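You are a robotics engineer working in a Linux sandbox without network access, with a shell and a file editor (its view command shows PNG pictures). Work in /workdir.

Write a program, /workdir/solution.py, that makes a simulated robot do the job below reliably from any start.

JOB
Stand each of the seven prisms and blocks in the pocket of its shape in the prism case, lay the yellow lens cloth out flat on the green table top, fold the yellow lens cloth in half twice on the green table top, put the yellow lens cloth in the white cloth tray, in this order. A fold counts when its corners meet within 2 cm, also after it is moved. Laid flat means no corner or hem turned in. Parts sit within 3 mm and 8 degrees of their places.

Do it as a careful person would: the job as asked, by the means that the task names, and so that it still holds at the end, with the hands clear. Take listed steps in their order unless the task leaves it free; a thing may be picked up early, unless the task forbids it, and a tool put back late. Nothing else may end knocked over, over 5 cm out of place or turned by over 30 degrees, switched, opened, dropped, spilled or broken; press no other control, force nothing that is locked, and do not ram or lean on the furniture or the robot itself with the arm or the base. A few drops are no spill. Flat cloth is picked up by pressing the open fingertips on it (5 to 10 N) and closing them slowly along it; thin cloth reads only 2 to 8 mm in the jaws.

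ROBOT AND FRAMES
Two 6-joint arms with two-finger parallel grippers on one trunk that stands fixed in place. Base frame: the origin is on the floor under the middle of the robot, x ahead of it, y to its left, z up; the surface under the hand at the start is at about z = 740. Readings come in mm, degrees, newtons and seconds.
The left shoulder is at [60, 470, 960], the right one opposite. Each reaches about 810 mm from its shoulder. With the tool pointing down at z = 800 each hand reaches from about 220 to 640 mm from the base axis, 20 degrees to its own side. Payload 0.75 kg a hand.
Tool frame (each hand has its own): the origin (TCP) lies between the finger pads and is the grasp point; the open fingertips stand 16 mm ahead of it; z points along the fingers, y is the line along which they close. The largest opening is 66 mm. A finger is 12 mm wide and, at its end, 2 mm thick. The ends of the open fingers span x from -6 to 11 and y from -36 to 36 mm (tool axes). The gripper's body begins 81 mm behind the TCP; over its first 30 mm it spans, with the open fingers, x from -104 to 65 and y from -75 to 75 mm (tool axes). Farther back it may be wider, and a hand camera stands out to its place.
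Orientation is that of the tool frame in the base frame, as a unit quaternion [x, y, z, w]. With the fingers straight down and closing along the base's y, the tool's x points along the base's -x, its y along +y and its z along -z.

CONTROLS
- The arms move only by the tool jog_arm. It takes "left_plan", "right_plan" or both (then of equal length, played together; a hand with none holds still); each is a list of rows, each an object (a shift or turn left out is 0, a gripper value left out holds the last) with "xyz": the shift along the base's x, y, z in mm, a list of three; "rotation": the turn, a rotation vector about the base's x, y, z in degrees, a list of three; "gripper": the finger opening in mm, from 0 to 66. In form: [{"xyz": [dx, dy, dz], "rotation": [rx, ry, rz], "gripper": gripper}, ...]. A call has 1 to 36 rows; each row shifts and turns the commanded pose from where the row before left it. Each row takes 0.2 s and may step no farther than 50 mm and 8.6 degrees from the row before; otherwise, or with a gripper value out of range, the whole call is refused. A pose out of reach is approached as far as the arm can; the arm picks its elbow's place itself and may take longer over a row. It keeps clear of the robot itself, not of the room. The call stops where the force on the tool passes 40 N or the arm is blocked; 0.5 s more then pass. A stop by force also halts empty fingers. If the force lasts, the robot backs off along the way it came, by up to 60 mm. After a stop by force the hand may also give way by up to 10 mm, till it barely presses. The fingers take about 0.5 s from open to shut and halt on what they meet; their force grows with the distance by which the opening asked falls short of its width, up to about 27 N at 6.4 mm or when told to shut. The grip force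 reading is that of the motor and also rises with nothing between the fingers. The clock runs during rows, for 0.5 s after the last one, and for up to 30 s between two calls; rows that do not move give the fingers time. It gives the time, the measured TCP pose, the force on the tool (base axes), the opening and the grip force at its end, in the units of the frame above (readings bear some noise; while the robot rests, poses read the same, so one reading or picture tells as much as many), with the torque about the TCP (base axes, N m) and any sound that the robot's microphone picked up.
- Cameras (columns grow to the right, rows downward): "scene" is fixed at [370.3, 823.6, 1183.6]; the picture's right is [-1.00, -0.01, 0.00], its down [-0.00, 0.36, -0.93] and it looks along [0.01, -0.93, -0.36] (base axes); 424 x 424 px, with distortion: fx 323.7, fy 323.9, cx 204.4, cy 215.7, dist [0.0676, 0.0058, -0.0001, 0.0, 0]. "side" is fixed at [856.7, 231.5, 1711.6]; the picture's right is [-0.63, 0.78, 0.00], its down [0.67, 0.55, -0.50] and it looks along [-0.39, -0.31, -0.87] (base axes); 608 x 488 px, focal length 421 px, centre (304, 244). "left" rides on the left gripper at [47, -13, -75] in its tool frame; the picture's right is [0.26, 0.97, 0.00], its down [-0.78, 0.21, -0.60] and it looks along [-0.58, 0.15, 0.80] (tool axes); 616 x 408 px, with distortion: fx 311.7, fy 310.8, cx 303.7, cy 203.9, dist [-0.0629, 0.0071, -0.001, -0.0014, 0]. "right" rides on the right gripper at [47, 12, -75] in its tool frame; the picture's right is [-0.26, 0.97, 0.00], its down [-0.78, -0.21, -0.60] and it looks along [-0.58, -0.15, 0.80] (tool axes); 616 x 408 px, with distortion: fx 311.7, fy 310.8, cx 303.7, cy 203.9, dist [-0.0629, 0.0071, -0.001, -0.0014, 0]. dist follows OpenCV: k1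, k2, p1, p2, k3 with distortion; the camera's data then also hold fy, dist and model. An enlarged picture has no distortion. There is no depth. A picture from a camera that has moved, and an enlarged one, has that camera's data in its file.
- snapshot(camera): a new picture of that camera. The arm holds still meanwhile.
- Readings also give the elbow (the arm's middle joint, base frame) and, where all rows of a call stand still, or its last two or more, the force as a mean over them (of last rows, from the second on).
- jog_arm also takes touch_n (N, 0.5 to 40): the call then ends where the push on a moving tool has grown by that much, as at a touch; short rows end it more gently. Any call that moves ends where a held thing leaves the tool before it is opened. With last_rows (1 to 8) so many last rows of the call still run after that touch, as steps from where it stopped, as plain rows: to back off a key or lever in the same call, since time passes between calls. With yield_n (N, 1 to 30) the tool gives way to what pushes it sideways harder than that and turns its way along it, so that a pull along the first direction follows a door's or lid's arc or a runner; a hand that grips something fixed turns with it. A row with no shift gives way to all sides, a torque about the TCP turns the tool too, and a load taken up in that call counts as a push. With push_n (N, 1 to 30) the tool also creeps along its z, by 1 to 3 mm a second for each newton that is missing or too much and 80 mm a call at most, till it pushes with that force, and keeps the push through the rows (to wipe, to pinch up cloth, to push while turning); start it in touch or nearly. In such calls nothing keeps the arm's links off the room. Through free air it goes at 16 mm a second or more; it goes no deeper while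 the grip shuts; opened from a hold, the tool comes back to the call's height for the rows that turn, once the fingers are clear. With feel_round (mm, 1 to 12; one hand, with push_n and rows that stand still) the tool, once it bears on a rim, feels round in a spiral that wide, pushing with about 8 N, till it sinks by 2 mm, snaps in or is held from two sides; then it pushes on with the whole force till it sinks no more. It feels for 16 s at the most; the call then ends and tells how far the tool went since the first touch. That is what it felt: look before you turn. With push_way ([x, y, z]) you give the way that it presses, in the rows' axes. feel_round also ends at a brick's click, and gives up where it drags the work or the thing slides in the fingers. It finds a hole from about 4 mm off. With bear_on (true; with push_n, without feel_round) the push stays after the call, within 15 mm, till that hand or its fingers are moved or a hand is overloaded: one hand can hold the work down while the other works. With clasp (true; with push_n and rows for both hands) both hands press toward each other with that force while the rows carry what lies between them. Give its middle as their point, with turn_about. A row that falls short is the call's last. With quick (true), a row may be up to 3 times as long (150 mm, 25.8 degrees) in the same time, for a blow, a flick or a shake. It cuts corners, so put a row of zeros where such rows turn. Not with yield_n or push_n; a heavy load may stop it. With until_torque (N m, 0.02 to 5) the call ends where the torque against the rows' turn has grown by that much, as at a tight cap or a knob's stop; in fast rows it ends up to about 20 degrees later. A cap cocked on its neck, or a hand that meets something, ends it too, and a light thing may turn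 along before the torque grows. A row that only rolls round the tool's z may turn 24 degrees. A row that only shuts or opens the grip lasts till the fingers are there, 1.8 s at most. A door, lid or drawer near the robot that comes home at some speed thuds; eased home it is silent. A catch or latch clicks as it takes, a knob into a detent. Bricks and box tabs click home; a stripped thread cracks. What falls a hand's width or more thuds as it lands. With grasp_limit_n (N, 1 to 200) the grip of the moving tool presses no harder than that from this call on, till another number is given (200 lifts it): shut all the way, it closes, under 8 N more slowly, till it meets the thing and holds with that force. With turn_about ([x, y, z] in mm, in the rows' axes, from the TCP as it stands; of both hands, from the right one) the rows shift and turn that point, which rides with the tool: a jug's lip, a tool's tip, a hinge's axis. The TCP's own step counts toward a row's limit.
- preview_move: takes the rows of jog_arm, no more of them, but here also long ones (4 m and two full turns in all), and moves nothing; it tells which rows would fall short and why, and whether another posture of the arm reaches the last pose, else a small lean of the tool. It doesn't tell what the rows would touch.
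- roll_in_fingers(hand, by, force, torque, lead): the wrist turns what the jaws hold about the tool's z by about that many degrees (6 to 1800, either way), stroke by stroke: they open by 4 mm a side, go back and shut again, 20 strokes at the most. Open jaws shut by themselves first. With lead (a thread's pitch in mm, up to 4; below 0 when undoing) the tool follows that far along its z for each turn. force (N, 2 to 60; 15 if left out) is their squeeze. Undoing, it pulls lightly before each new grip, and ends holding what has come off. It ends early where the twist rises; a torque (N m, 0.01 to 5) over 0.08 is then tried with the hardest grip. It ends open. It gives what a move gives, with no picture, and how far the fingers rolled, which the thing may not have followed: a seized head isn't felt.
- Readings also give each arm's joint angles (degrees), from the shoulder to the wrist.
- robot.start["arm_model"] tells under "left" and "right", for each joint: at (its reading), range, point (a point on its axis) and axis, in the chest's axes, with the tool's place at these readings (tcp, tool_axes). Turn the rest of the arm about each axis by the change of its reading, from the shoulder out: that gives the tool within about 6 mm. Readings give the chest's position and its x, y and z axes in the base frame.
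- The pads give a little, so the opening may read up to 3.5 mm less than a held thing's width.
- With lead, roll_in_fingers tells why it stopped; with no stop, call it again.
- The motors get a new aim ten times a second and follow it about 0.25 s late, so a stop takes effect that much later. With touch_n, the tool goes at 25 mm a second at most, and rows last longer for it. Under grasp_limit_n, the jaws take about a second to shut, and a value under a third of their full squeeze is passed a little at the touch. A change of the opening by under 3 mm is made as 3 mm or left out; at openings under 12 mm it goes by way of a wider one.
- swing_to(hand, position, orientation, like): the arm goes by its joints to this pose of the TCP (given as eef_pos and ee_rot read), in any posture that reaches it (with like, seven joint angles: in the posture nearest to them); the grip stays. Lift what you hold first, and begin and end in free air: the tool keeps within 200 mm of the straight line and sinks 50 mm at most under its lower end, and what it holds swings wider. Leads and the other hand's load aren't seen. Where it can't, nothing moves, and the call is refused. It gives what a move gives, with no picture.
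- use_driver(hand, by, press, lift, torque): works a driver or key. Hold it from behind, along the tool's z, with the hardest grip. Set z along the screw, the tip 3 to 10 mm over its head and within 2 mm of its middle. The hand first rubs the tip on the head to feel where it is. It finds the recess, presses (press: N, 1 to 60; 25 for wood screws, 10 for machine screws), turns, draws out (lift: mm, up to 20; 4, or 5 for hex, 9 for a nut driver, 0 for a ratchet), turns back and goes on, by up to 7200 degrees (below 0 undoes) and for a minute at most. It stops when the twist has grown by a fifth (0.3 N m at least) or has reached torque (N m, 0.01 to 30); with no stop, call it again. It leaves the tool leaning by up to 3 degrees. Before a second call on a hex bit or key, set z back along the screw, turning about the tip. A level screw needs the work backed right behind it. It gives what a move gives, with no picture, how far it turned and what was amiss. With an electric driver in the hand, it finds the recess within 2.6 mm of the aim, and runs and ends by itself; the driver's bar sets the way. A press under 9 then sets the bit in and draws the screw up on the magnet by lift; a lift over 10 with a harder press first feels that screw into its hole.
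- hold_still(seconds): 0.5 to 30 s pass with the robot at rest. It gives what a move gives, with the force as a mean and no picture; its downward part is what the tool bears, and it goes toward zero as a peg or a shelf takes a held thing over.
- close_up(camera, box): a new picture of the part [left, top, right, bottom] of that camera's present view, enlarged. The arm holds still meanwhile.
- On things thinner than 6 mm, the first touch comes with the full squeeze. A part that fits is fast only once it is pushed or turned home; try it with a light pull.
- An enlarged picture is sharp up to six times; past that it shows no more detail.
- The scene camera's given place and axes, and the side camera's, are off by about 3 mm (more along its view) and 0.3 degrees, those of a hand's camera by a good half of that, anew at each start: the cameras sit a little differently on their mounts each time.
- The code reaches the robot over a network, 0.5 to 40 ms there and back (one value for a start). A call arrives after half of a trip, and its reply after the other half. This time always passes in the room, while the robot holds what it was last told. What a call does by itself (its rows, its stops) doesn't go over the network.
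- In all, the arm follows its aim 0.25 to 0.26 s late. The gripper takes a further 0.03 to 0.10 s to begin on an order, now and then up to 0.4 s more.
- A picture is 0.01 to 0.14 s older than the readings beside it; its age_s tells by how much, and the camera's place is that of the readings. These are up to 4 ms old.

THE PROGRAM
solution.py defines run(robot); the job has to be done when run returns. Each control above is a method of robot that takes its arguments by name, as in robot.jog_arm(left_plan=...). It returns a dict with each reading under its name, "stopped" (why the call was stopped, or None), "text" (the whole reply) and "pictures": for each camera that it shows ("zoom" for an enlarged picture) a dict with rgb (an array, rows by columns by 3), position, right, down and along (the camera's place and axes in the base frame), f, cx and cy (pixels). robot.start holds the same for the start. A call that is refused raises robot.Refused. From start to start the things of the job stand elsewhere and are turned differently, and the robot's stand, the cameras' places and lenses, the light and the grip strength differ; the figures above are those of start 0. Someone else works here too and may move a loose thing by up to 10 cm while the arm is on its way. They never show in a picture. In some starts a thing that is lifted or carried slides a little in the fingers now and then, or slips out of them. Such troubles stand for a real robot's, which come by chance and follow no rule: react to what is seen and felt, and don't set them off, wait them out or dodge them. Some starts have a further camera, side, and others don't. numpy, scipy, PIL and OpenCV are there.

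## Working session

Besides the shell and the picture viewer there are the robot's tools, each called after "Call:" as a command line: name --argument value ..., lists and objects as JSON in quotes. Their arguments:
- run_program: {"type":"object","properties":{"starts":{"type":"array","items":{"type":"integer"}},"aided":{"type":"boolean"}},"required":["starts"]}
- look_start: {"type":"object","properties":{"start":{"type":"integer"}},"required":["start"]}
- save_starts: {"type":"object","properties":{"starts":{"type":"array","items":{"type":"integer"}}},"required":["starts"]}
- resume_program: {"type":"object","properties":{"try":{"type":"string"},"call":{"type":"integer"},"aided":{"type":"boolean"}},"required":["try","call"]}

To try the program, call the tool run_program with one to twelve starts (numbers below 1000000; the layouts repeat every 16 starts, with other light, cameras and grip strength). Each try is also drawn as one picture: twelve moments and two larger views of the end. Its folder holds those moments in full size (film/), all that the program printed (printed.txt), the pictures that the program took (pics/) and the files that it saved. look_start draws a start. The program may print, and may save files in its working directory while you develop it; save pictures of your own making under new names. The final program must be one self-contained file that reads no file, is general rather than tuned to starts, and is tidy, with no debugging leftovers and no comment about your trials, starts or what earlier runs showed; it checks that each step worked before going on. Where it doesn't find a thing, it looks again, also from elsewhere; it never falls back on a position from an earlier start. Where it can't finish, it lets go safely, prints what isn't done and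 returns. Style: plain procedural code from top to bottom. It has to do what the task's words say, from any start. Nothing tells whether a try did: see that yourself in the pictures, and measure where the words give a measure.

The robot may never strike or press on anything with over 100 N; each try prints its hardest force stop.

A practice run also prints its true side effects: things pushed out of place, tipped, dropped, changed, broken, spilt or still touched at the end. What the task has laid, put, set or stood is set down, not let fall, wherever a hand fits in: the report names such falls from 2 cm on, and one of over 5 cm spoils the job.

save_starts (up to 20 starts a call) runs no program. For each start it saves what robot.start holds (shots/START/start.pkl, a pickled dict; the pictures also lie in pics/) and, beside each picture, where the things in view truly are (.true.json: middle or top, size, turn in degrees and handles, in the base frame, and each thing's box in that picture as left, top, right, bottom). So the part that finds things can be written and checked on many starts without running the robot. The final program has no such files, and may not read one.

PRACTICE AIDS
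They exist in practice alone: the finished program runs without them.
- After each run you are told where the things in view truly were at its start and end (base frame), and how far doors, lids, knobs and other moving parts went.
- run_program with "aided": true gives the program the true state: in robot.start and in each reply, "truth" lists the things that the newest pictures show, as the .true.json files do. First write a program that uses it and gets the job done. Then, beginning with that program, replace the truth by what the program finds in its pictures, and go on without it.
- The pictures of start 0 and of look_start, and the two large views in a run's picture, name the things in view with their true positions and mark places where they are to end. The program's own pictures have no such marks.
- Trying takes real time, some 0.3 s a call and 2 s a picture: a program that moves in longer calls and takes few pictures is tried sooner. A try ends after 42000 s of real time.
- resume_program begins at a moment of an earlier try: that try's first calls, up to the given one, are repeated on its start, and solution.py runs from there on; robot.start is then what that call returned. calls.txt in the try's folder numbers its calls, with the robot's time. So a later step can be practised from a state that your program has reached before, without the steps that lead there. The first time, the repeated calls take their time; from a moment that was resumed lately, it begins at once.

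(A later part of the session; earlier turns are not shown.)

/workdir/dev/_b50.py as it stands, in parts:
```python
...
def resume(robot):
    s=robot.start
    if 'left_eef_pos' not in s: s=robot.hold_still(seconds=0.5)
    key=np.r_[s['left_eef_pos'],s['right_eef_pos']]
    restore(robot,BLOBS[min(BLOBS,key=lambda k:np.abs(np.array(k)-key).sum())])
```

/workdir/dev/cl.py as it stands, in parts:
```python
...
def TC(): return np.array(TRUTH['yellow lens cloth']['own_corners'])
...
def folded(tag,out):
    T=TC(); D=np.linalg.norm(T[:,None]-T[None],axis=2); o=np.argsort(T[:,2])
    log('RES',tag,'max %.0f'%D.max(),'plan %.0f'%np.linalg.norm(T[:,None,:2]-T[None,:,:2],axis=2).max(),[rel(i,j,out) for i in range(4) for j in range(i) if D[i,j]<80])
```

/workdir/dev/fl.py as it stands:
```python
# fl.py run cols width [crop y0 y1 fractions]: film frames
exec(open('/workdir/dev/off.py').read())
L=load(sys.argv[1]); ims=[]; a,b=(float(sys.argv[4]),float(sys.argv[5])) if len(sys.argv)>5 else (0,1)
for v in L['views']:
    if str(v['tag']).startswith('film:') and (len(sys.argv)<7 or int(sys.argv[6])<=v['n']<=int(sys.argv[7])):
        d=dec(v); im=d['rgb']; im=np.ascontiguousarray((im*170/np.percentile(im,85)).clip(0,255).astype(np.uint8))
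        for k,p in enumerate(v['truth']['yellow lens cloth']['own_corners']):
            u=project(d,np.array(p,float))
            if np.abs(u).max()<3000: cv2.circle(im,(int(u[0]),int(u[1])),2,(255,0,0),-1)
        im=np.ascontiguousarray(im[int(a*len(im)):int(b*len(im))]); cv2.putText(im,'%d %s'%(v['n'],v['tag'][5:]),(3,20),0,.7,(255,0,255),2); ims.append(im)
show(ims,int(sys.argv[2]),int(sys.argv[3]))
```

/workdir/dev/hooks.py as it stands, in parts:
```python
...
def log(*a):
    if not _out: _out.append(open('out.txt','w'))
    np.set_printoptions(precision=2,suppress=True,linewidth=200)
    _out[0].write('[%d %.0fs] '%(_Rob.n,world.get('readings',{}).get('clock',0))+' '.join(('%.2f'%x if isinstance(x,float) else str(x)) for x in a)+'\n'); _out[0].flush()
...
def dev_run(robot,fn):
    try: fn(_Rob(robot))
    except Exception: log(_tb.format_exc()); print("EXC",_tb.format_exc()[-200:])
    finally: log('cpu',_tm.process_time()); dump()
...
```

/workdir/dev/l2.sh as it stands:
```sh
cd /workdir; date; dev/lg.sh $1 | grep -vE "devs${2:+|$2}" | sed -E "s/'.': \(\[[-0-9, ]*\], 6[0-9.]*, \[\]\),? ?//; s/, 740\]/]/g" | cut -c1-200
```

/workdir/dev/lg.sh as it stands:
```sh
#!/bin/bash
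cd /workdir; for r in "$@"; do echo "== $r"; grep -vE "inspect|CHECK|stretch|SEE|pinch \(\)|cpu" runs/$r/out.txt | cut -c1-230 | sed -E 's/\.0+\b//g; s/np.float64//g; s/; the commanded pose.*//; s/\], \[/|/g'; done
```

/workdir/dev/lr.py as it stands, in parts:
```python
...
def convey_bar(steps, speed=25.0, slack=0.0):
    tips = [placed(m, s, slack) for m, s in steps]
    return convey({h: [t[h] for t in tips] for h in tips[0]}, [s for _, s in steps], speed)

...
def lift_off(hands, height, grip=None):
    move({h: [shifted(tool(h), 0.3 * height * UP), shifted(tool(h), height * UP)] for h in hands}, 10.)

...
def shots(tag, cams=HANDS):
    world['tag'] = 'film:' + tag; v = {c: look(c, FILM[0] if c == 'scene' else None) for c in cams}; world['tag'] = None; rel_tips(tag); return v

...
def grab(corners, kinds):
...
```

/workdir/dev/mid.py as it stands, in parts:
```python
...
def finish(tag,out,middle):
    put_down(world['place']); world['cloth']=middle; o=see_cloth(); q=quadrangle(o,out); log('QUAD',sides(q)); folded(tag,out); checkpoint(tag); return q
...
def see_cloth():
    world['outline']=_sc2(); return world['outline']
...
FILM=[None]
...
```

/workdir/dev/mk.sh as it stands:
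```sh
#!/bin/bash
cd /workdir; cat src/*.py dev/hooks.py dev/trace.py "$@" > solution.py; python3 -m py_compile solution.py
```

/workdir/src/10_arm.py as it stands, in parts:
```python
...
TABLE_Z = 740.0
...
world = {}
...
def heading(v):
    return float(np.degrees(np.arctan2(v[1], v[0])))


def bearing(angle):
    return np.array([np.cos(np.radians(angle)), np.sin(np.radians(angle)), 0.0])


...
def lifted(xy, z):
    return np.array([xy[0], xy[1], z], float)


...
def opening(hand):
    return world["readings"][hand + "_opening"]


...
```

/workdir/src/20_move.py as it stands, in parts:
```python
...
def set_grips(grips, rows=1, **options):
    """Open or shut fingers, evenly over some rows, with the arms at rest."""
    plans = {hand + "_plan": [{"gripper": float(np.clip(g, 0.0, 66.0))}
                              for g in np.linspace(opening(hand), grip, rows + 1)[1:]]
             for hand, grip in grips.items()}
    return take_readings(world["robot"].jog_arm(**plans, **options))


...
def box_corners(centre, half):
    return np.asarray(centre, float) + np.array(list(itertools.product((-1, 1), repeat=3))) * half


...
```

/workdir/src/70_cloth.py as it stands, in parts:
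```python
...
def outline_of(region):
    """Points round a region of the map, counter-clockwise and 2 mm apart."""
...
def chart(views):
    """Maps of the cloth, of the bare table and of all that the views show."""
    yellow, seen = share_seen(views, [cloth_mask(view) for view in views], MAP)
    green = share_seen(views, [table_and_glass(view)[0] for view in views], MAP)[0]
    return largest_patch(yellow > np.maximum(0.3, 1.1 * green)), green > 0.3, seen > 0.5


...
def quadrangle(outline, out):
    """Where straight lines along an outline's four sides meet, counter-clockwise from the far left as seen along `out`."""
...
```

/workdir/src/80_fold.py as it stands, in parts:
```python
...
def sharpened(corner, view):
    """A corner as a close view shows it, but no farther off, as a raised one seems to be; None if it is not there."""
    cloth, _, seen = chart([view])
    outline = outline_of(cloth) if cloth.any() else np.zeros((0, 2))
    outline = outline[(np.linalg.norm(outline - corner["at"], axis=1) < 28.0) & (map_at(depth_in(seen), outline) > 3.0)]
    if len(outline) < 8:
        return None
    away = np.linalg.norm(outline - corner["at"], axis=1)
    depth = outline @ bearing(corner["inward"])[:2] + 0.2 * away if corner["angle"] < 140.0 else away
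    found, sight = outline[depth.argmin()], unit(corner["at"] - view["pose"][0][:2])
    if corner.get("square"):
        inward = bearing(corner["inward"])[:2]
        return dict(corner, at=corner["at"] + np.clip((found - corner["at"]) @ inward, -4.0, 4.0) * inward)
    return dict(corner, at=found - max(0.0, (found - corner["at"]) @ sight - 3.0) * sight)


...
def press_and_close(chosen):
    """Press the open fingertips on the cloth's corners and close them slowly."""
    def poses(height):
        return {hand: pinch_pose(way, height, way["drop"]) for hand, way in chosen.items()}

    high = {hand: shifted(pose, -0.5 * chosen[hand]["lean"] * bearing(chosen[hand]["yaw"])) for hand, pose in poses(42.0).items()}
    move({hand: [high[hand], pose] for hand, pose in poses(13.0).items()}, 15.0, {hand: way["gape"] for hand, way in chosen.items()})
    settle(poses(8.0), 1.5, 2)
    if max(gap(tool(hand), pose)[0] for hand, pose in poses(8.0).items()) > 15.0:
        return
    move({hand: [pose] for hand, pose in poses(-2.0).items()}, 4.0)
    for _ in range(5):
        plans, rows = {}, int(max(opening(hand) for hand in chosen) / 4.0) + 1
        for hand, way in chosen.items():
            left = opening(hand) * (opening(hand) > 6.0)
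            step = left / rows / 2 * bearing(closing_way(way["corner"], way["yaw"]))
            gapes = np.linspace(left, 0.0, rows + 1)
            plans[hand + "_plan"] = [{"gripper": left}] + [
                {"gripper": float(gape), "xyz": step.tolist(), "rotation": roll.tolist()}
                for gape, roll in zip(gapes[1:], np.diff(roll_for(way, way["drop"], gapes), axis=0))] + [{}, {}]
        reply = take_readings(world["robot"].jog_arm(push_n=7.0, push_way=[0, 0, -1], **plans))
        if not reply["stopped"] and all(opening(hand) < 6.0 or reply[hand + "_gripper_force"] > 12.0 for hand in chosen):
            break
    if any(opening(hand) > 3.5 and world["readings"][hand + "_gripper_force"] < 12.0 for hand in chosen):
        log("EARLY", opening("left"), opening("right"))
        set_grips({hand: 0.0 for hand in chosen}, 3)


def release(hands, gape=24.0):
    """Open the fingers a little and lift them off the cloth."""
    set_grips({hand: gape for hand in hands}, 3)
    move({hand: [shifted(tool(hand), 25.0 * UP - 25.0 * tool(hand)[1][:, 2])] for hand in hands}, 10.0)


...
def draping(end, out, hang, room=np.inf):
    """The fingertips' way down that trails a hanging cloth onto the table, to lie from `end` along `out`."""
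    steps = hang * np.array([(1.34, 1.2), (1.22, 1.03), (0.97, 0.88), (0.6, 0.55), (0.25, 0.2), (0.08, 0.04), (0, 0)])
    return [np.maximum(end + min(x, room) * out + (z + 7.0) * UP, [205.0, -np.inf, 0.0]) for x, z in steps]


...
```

```bash
cd /workdir; dev/l2.sh 056_start37; python3 dev/fl.py 056_start37 6 310 0.1 .9
```

```text
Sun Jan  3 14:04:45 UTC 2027
== 056_start37
[89 164s] [[533, 151|247, 136|250, -147|536, -140]] [400.   0. 740.] [ 370. -302.  743.] [567.88 339.59 757.  ]
[97 177s] EARLY 5.20 2.10
[98 177s] STOPPED jog_arm stopped in row 2 (left hand): the held thing left the tool
[98 179s] PINCH r 1 13 off 0 lean 15 ang 180 k3 d32 z10 used open 2.10
[98 179s] PINCH l 1 13 off 0 lean 15 ang 180 k2 d33 z13 used open 1.70
[98 179s] pins {'right': [27, -4, 0], 'left': [27, 4, 0]}
[99 179s]   tips pinched {'l': ([508, 109, 744], 1.7, [(2, [19, 31, 2])]), 'r': ([509, -98], 2.1, [(3, [29, -26, 11])])}
[99 179s] inset 25.79 spin -30.68 {'right': (90.6841049194336, 15), 'left': (-89.3158950805664, 15)}
[103 187s]   tips look0 {'l': ([408, 139, 877], 1.7, [(2, [30, 28, 1])]), 'r': ([301, -38, 875], 1.9, [(3, [8, -34, 5])])}
[103 187s] goal 0 [404.4, -147.3] (None, [401.4, -136])
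[103 187s] goal 1 [550.3, 105.3] ([547.8, 92.3], None)
[103 187s] [[404, -151, 741|559, 96, 741|438, 167, 878|309, -72, 880]]
[107 190s]   tips look1 {'l': ([471, 102, 801], 1.7, [(2, [32, 25, 0])]), 'r': ([357, -72, 795], 1.9, [(3, [8, -34, 5])])}
[107 190s] goal 0 [401.4, -136] (None, None)
[107 190s] goal 1 [547.8, 92.3] ([549.4, 92.9], None)
[107 190s] [[403, -150, 741|559, 96, 741|503, 127, 801|365, -106, 800]]
[111 195s]   tips down {'l': ([514, 78, 747], 1.7, [(1, [50, 15, -6]), (2, [32, 22, 2])]), 'r': ([401, -96, 748], 1.9, [(0, [4, -54, -7]), (3, [7, -34, 6])])}
[114 198s]   tips lifted {'l': ([528, 68, 774], 35.7, [(1, [38, 21, -33]), (2, [28, 26, -32])]), 'r': ([414, -104, 776], 36.1, [(0, [-9, -46, -35]), (3, [-3, -31, -30])])}
[114 198s] RES released max 288 plan 288 ['2/1: +11 +1 +1', '3/0: +3 -16 +5']
[117 202s] QUAD [144. 293. 142. 297.]
[117 202s] RES fold1 max 288 plan 288 ['2/1: -11 -1 +1', '3/0: -2 +16 +5']
[125 215s] PINCH l 2 16 off 10 lean 30 ang 180 k3 d128 z5 used open 3.40
[125 215s] PINCH r 2 16 off 0 lean -30 ang 180 k0 d43 z0 new open 4.40
[125 215s] pins {'left': [31, -3, 0], 'right': [41, 5, 0]}
[126 215s]   tips pinched {'l': ([313, -58, 746], 3.4, []), 'r': ([386, -91], 4.4, [(0, [31, -31, 8]), (3, [28, -29, 18])])}
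[126 215s] inset 34.51 spin -37.09 {'left': (-22.9100341796875, 30), 'right': (-32.9100341796875, -30)}
[130 223s]   tips look0 {'l': ([431, 18, 854], 3.1, []), 'r': ([462, -56, 860], 2.9, [(0, [13, -37, -2]), (3, [3, -35, 18])])}
[130 223s] goal 0 [290.7, -8.2] (None, [262.3, -60.3])
[130 223s] goal 1 [339.3, -141.8] ([344.3, -190.1|302.7, -141.6])
[130 223s] [[475, -93, 858|310, -157, 741|359, -192, 741|465, -91, 878]]
[134 226s]   tips look1 {'l': ([329, -27, 796], 3.4, []), 'r': ([377, -92, 794], 2.9, [(0, [19, -36, -2]), (3, [11, -35, 18])])}
[134 226s] goal 0 [262.3, -60.3] (None, [255.3, -66.5])
[134 226s] goal 1 [323.5, -165.8] ([346.5, -172.4|307.3, -154.7])
[134 226s] [[396, -128, 792|313, -159, 741|364, -191, 741|388, -127, 812]]
[137 231s]   tips down {'l': ([279, -54, 749], 3.4, []), 'r': ([334, -110, 749], 2.9, [(0, [22, -36, -3]), (1, [-16, -57, -8]), (3, [14, -35, 20])])}
[140 234s]   tips lifted {'l': ([259, -58, 772], 35.5, []), 'r': ([326, -123, 777], 35.9, [(0, [10, -38, -35]), (1, [-19, -47, -36]), (3, [-1, -39, -24])])}
[140 234s] RES released max 64 plan 64 ['1/0: -29 +10 -1', '2/0: +6 -44 +3', '2/1: +35 -54 +4', '3/0: -9 +6 +11', '3/1: +19 -4 +12', '3/2: -15 +50 +8']
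[143 239s] QUAD [168. 183. 130. 154.]
[143 239s] RES fold2 max 64 plan 64 ['1/0: -30 +1 -1', '2/0: +18 -41 +3', '2/1: +49 -42 +4', '3/0: -11 +3 +11', '3/1: +20 +1 +12', '3/2: -29 +43 +8']
[150 254s] PINCH r 4 16 off 0 lean 15 ang 180 k0 d135 z1 new open 2.50
[150 254s] pins {'right': [36, -3, 0]}
[151 254s]   tips pinched {'r': ([370, -62, 742], 2.5, [])}
[151 254s] RES pinched max 66 plan 66 ['1/0: +27 -12 -1', '2/0: -5 +46 +2', '2/1: -32 +58 +3', '3/0: +8 -6 +10', '3/1: -19 +6 +11', '3/2: +13 -52 +8']
[153 258s]   tips hanging {'r': ([322, -301, 911], 2.3, [])}
[153 258s] RES hanging max 82 plan 81 ['1/0: -6 -15 -37', '2/0: -68 -9 -13', '2/1: -63 +6 +24', '3/0: +13 -3 -4', '3/1: +18 +12 +33']
[155 263s]   tips down {'r': ([409, -310, 748], 2.3, [])}
[155 263s] RES down max 76 plan 76 ['1/0: +20 -13 +0', '2/0: -12 +56 +2', '2/1: -32 +69 +2', '3/0: +5 -1 +6', '3/1: -15 +12 +6', '3/2: +17 -57 +4']
[158 267s]   tips released {'r': ([425, -314, 779], 35.9, [])}
[158 267s] RES released max 75 plan 75 ['1/0: +20 -12 +0', '2/0: -14 +55 +0', '2/1: -34 +67 +0', '3/0: +6 -1 +7', '3/1: -14 +11 +7', '3/2: +20 -56 +7']
[160 270s] QUAD [139. 200. 135. 144.]
[160 270s] RES tray max 75 plan 75 ['1/0: -18 +15 +0', '2/0: +5 -56 +0', '2/1: +23 -71 +0', '3/0: -6 +2 +7', '3/1: +12 -13 +7', '3/2: -11 +58 +7']
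```

View /workdir/v/a.png

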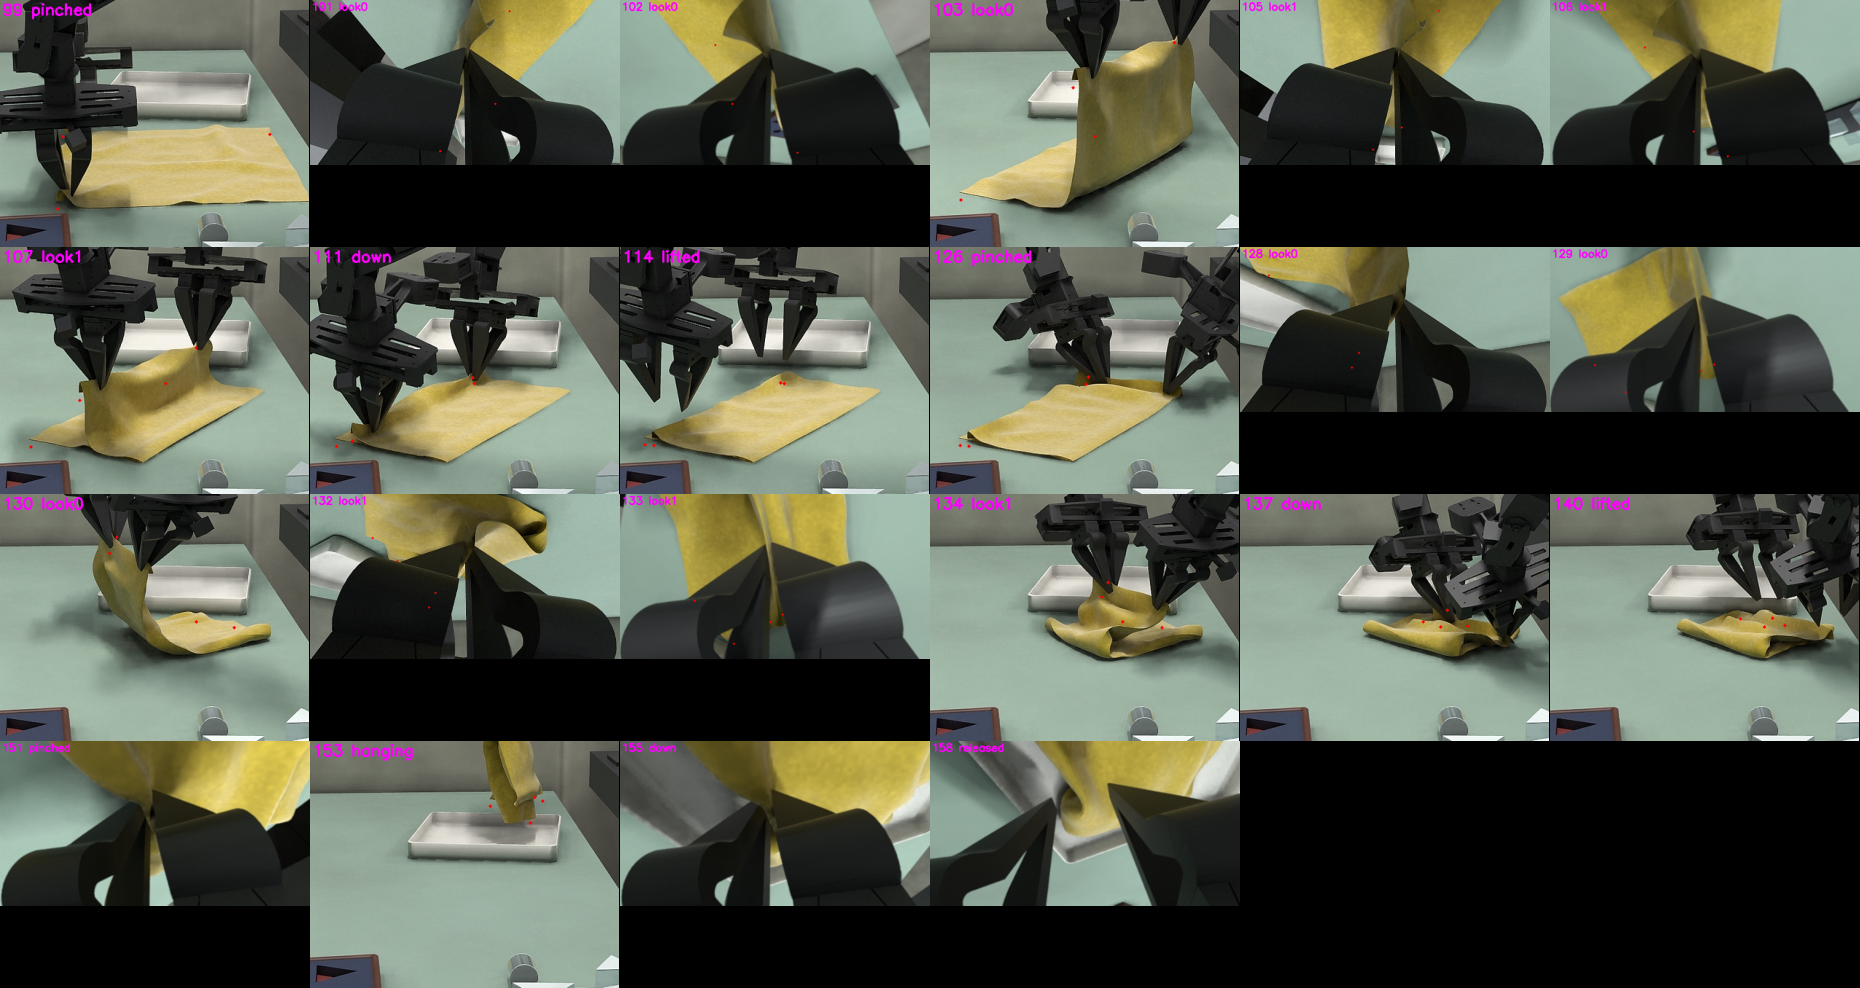

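```bash
cd /workdir; python3 - <<'EOF'
s=open('src/80_fold.py').read()
s=s.replace('''                 4: [(50''','''                 "pleat": [(50.0, 0.0, 0.0), (50.0, 0.0, 0.0), (56.0, 0.0, 0.0)],
                 4: [(50''')
s=s.replace('step = left / rows / 2 *','step = (way["kind"] != "pleat") * left / rows / 2 *')
s=s.replace('''    cloth, _, seen = chart([view])
    outline = outline_of(cloth) if cloth.any() else np.zeros((0, 2))
    outline = outline[(np.linalg.norm(outline - corner["at"], axis=1) < 28.0)''','''    if corner.get("inside"):
        return corner
    cloth, _, seen = chart([view])
    outline = outline_of(cloth) if cloth.any() else np.zeros((0, 2))
    outline = outline[(np.linalg.norm(outline - corner["at"], axis=1) < 28.0)''')
open('src/80_fold.py','w').write(s)
EOF
cat >> dev/lr.py <<'EOF'
def hang_and_lay(hands, end, out, spin, hang, films=True):
    first = np.mean([world[h]['pin'] for h in hands], axis=0); way = draping(end, out, hang); top = lifted(end + 0.7 * hang * out, way[0][2] + 10.)
    up = [(lifted(first + t * (top - first), TABLE_Z + z * (top[2] - TABLE_Z)), t * spin) for t, z in ((0., .2), (0., .5), (0., .85), (.4, 1.), (1., 1.))]
    steps = up + [(p, spin) for p in way]; cuts = (0, 2, 5, 8, 9, len(steps)) if films else (0, len(steps))
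    for a, b in zip(cuts, cuts[1:]):
        if not convey_bar(steps[a:b], 18.): return False
        shots('step%d' % b, ('scene',)); folded('step', heading(out))
    return True
EOF
cat > dev/e49.py <<'EOF'
def main(robot):
    resume(robot); ex,ey=np.eye(3)[:2]; q=quadrangle(see_cloth(),0.); mid=q.mean(0); along=heading(q[0]+q[1]-q[2]-q[3]); log(q.round().tolist())
    FILM[0]=box_corners([400,-30,820],[120,50,85])
    for k in range(3):
        if not grab(dict(right=dict(at=mid,inward=along,angle=180.,square=True,inside=True)),dict(right='pleat')): return
        shots('pinched',('scene','right'))
        if opening('right')>2.4: break
        release(['right'],44.)
    log('true centre',TC().mean(0))
    out=bearing(0.)
    if not hang_and_lay(['right'],np.array([330.,-50,740]),out,-90.,125.): return
    set_grips(dict(right=30.),4); lift_off(['right'],40.); q=finish('fold2',0.,np.array([400.,-50,740])); shots('end',('scene',))
def run(robot): dev_run(robot,main)
EOF
dev/mk.sh dev/_b50.py dev/cl.py dev/mid.py dev/lr.py dev/e49.py
```

```text
(no output)
```

Call:
resume_program --try "050_start37" --call 127 --aided true

```text
start 37: the program ran to its end; ended at 284 s after 53 calls; force stops 0; side effects: optics tray was pushed out of place; picture: runs/057_start37/film.png
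truly, at the start (base frame, mm): prism case middle [575.0, 342.0, 749.0], turned 96.0 degrees; triangular prism middle [302.0, 299.0, 761.0], turned -60.0 degrees; half round block middle [307.0, 475.0, 761.0], turned -98.0 degrees; right angle prism middle [348.0, 543.0, 758.0], turned 105.0 degrees; oblong block middle [300.0, 366.0, 761.0], turned -161.0 degrees; round rod lens middle [375.0, 251.0, 753.0], turned -180.0 degrees; splitter cube middle [413.0, 430.0, 758.0], turned -81.0 degrees; trapezoid prism middle [366.0, 344.0, 761.0], turned -5.0 degrees; yellow lens cloth middle [595.0, -212.0, 760.0], its own corners [[570.0, -127.0, 741.0], [598.0, -208.0, 740.0], [661.0, -331.0, 741.0], [571.0, -242.0, 765.0]], 19% lying open; green table top top [635.0, 350.0, 740.0], turned -90.0 degrees; white cloth tray inside top [394.0, -195.0, 743.0], turned -98.0 degrees; black pad middle [335.0, 400.0, 743.0], turned -90.0 degrees; white cloth tray middle [394.0, -195.0, 752.0], turned -98.0 degrees
truly, at the end (base frame, mm): prism case middle [575.0, 342.0, 749.0], turned 96.0 degrees; triangular prism middle [302.0, 299.0, 761.0], turned -60.0 degrees; half round block middle [307.0, 475.0, 761.0], turned -98.0 degrees; right angle prism middle [348.0, 543.0, 758.0], turned 105.0 degrees; oblong block middle [300.0, 366.0, 761.0], turned -161.0 degrees; round rod lens middle [375.0, 251.0, 753.0], turned -180.0 degrees; splitter cube middle [413.0, 430.0, 758.0], turned -81.0 degrees; trapezoid prism middle [366.0, 344.0, 761.0], turned -5.0 degrees; yellow lens cloth middle [389.0, -42.0, 748.0], its own corners [[487.0, -86.0, 741.0], [466.0, -81.0, 744.0], [442.0, -112.0, 741.0], [461.0, -82.0, 741.0]], 26% lying open; green table top top [635.0, 350.0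, 740.0], turned -90.0 degrees; white cloth tray inside top [376.0, -301.0, 743.0], turned -99.0 degrees; white cloth tray middle [376.0, -301.0, 752.0], turned -99.0 degrees
```

```bash
cd /workdir; dev/l2.sh 057_start37; python3 dev/fl.py 057_start37 5 360 0.05 .95
```

```text
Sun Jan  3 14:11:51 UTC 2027
== 057_start37
[130 211s] [[468, 148|325, 157|311, -136|456, -136]]
[137 226s] PINCH r pleat 0 off 0 lean 15 ang 180 k3 d156 z9 used open 1.90
[137 226s] pins {'right': [7, -10, 0]}
[139 226s]   tips pinched {'r': ([401, 15, 742], 1.9, [])}
[140 226s]  HELD {'r': ([401, 15, 742], 1.9, [])}
[150 247s] PINCH r pleat 0 off 0 lean 15 ang 180 k2 d149 z3 used open 2.30
[150 247s] pins {'right': [4, -7, 0]}
[152 247s]   tips pinched {'r': ([397, 12, 742], 2.3, [])}
[153 247s]  HELD {'r': ([397, 12, 742], 2.3, [])}
[162 262s] PINCH r pleat 0 off 0 lean 15 ang 180 k2 d137 z4 used open 2.70
[162 262s] pins {'right': [5, -9, 0]}
[164 262s]   tips pinched {'r': ([399, 12, 742], 2.7, [])}
[164 262s] true centre [465.25  -1.   744.5 ]
[166 264s]   tips step2 {'r': ([396, 9, 816], 2.7, [])}
[166 264s] RES step max 188 plan 188 ['2/1: +15 -25 +3', '3/0: -1 +22 +8']
[168 269s]   tips step5 {'r': ([416, -50, 907], 2.5, [])}
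[168 269s] RES step max 55 plan 37 ['1/0: +6 +5 +29', '2/0: +12 -24 +48', '2/1: +6 -29 +19', '3/0: -16 -0 +24', '3/1: -22 -5 -5', '3/2: -28 +24 -24']
[170 271s]   tips step8 {'r': ([450, -51, 856], 2.5, [])}
[170 271s] RES step max 56 plan 55 ['1/0: +34 -14 +8', '2/0: +15 -53 +10', '2/1: -19 -39 +2', '3/0: -3 -15 +0', '3/1: -37 -1 -8', '3/2: -18 +38 -10']
[172 273s]   tips step9 {'r': ([404, -51, 816], 2.5, [])}
[172 273s] RES step max 66 plan 64 ['1/0: +9 -24 +16', '2/0: -4 -64 +15', '2/1: -13 -40 -1', '3/0: -15 -27 -1', '3/1: -24 -3 -17', '3/2: -11 +37 -16']
[174 276s]   tips step12 {'r': ([331, -48, 752], 2.7, [])}
[174 276s] RES step max 54 plan 54 ['1/0: -22 +4 +3', '2/0: -47 -27 +0', '2/1: -25 -31 -3', '3/0: -26 +4 +0', '3/1: -4 -0 -3', '3/2: +21 +31 +0']
[179 284s] QUAD [107. 142. 195. 152.]
[179 284s] RES fold2 max 52 plan 52 ['1/0: -21 +5 +3', '2/0: -45 -26 +0', '2/1: -24 -31 -3', '3/0: -26 +4 +0', '3/1: -5 -1 -3', '3/2: +19 +30 +0']
[180 284s]   tips end {'r': ([311, -146, 1129], 65.9, [])}
```

View /workdir/v/a.png

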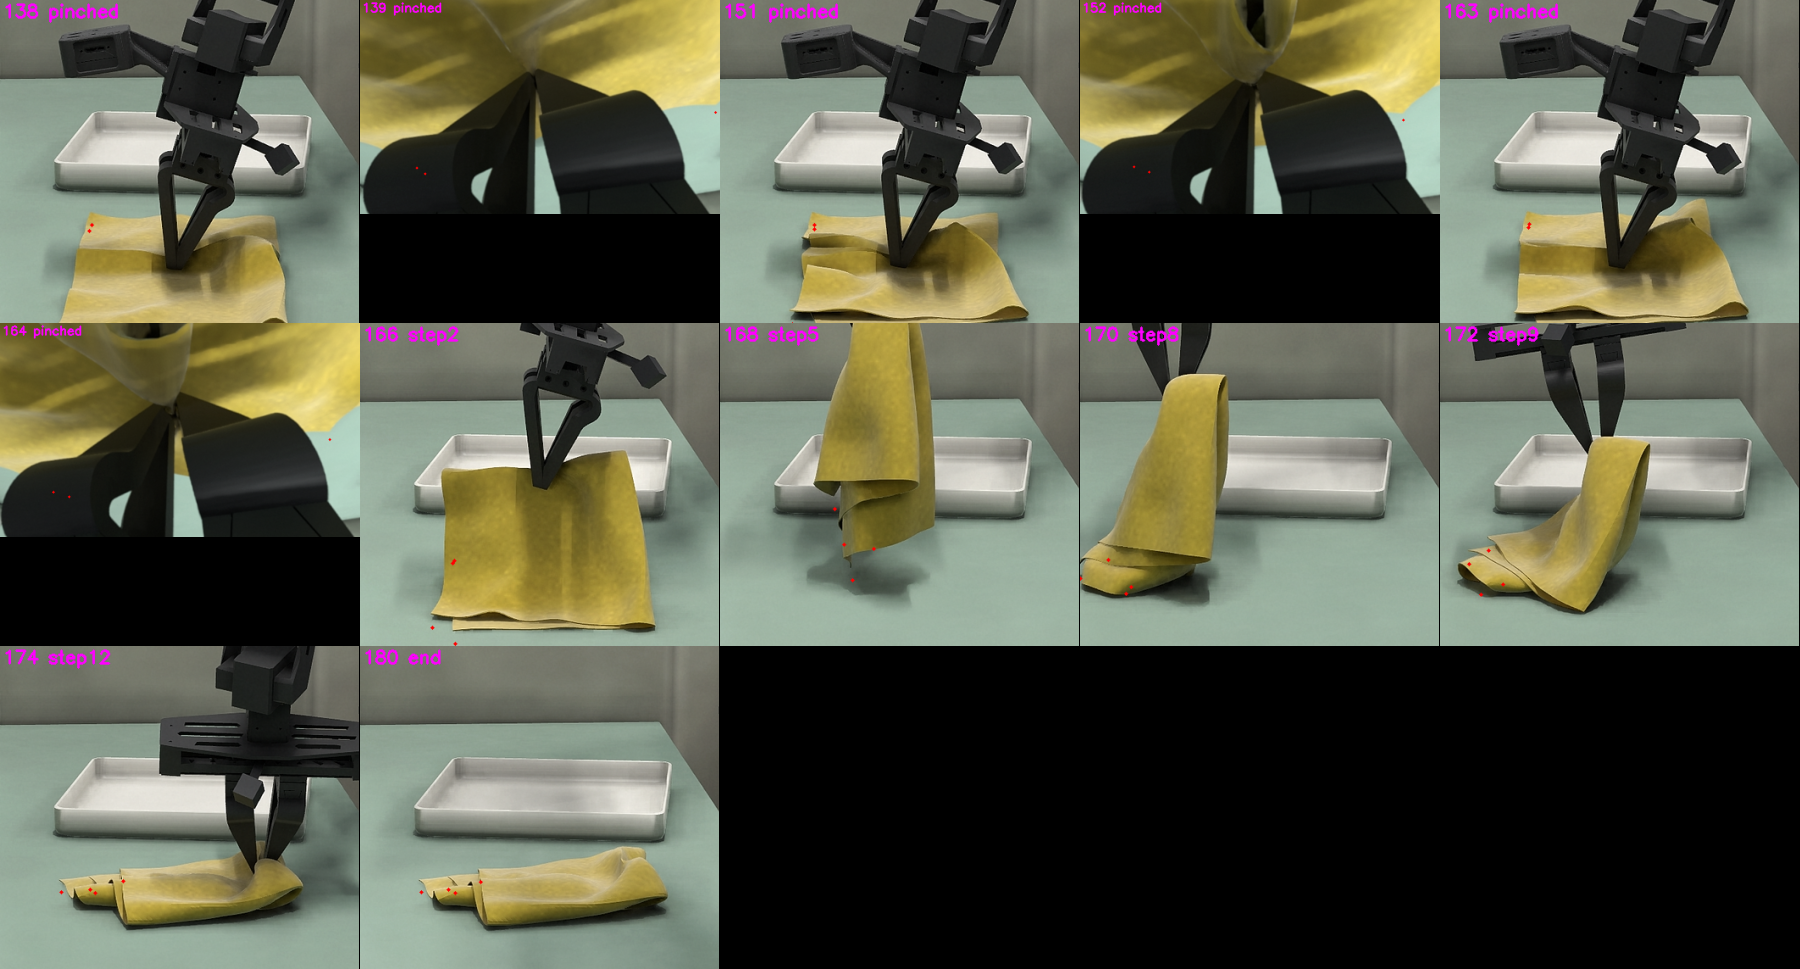

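```bash
cd /workdir; ls; ls src dev; wc -l src/*.py dev/lr.py dev/cl.py dev/mid.py
```

```text
__pycache__
dev
pics
runs
shots
solution.py
src
start0
v
dev:
_b42.py
_b50.py
_blob.py
_p.py
_t.py
blob.py
blobs.py
cal.pkl
casefit.py
cc.py
cl.py
cv.py
e1.py
e10.py
e11.py
e12.py
e13.py
e2.py
e20.py
e21.py
e22.py
e23.py
e26.py
e27.py
e28.py
e29.py
e3.py
e30.py
e31.py
e32.py
e33.py
e34.py
e35.py
e4.py
e40.py
e41.py
e42.py
e43.py
e44.py
e45.py
e46.py
e47.py
e48.py
e49.py
e5.py
e6.py
e7.py
e8.py
e9.py
fine.py
fine2.py
fine3.py
fl.py
fric.py
fric2.py
fric3.py
fric4.py
hooks.py
kin.py
l2.sh
last.py
lg.sh
lib0.py
lib1.py
lr.py
map.py
mid.py
mk.sh
off.py
pick.py
pin.py
rect.py
sheet.py
st.py
sum.sh
t1.py
t10.py
t11.py
t12.py
t13.py
t14.py
t15.py
t16.py
t2.py
t3.py
t4.py
t5.py
t6.py
t7.py
t8.py
t9.py
top.py
top2.py
tr_prism.py
trace.py

src:
10_arm.py
20_move.py
30_see.py
40_case.py
45_calibrate.py
50_prisms.py
60_handle.py
70_cloth.py
80_fold.py
85_spread.py
90_start.py
   204 src/10_arm.py
   192 src/20_move.py
   133 src/30_see.py
   171 src/40_case.py
    76 src/45_calibrate.py
   209 src/50_prisms.py
   449 src/60_handle.py
   193 src/70_cloth.py
   395 src/80_fold.py
   141 src/85_spread.py
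    14 src/90_start.py
   146 dev/lr.py
    54 dev/cl.py
    65 dev/mid.py
  2442 total
```

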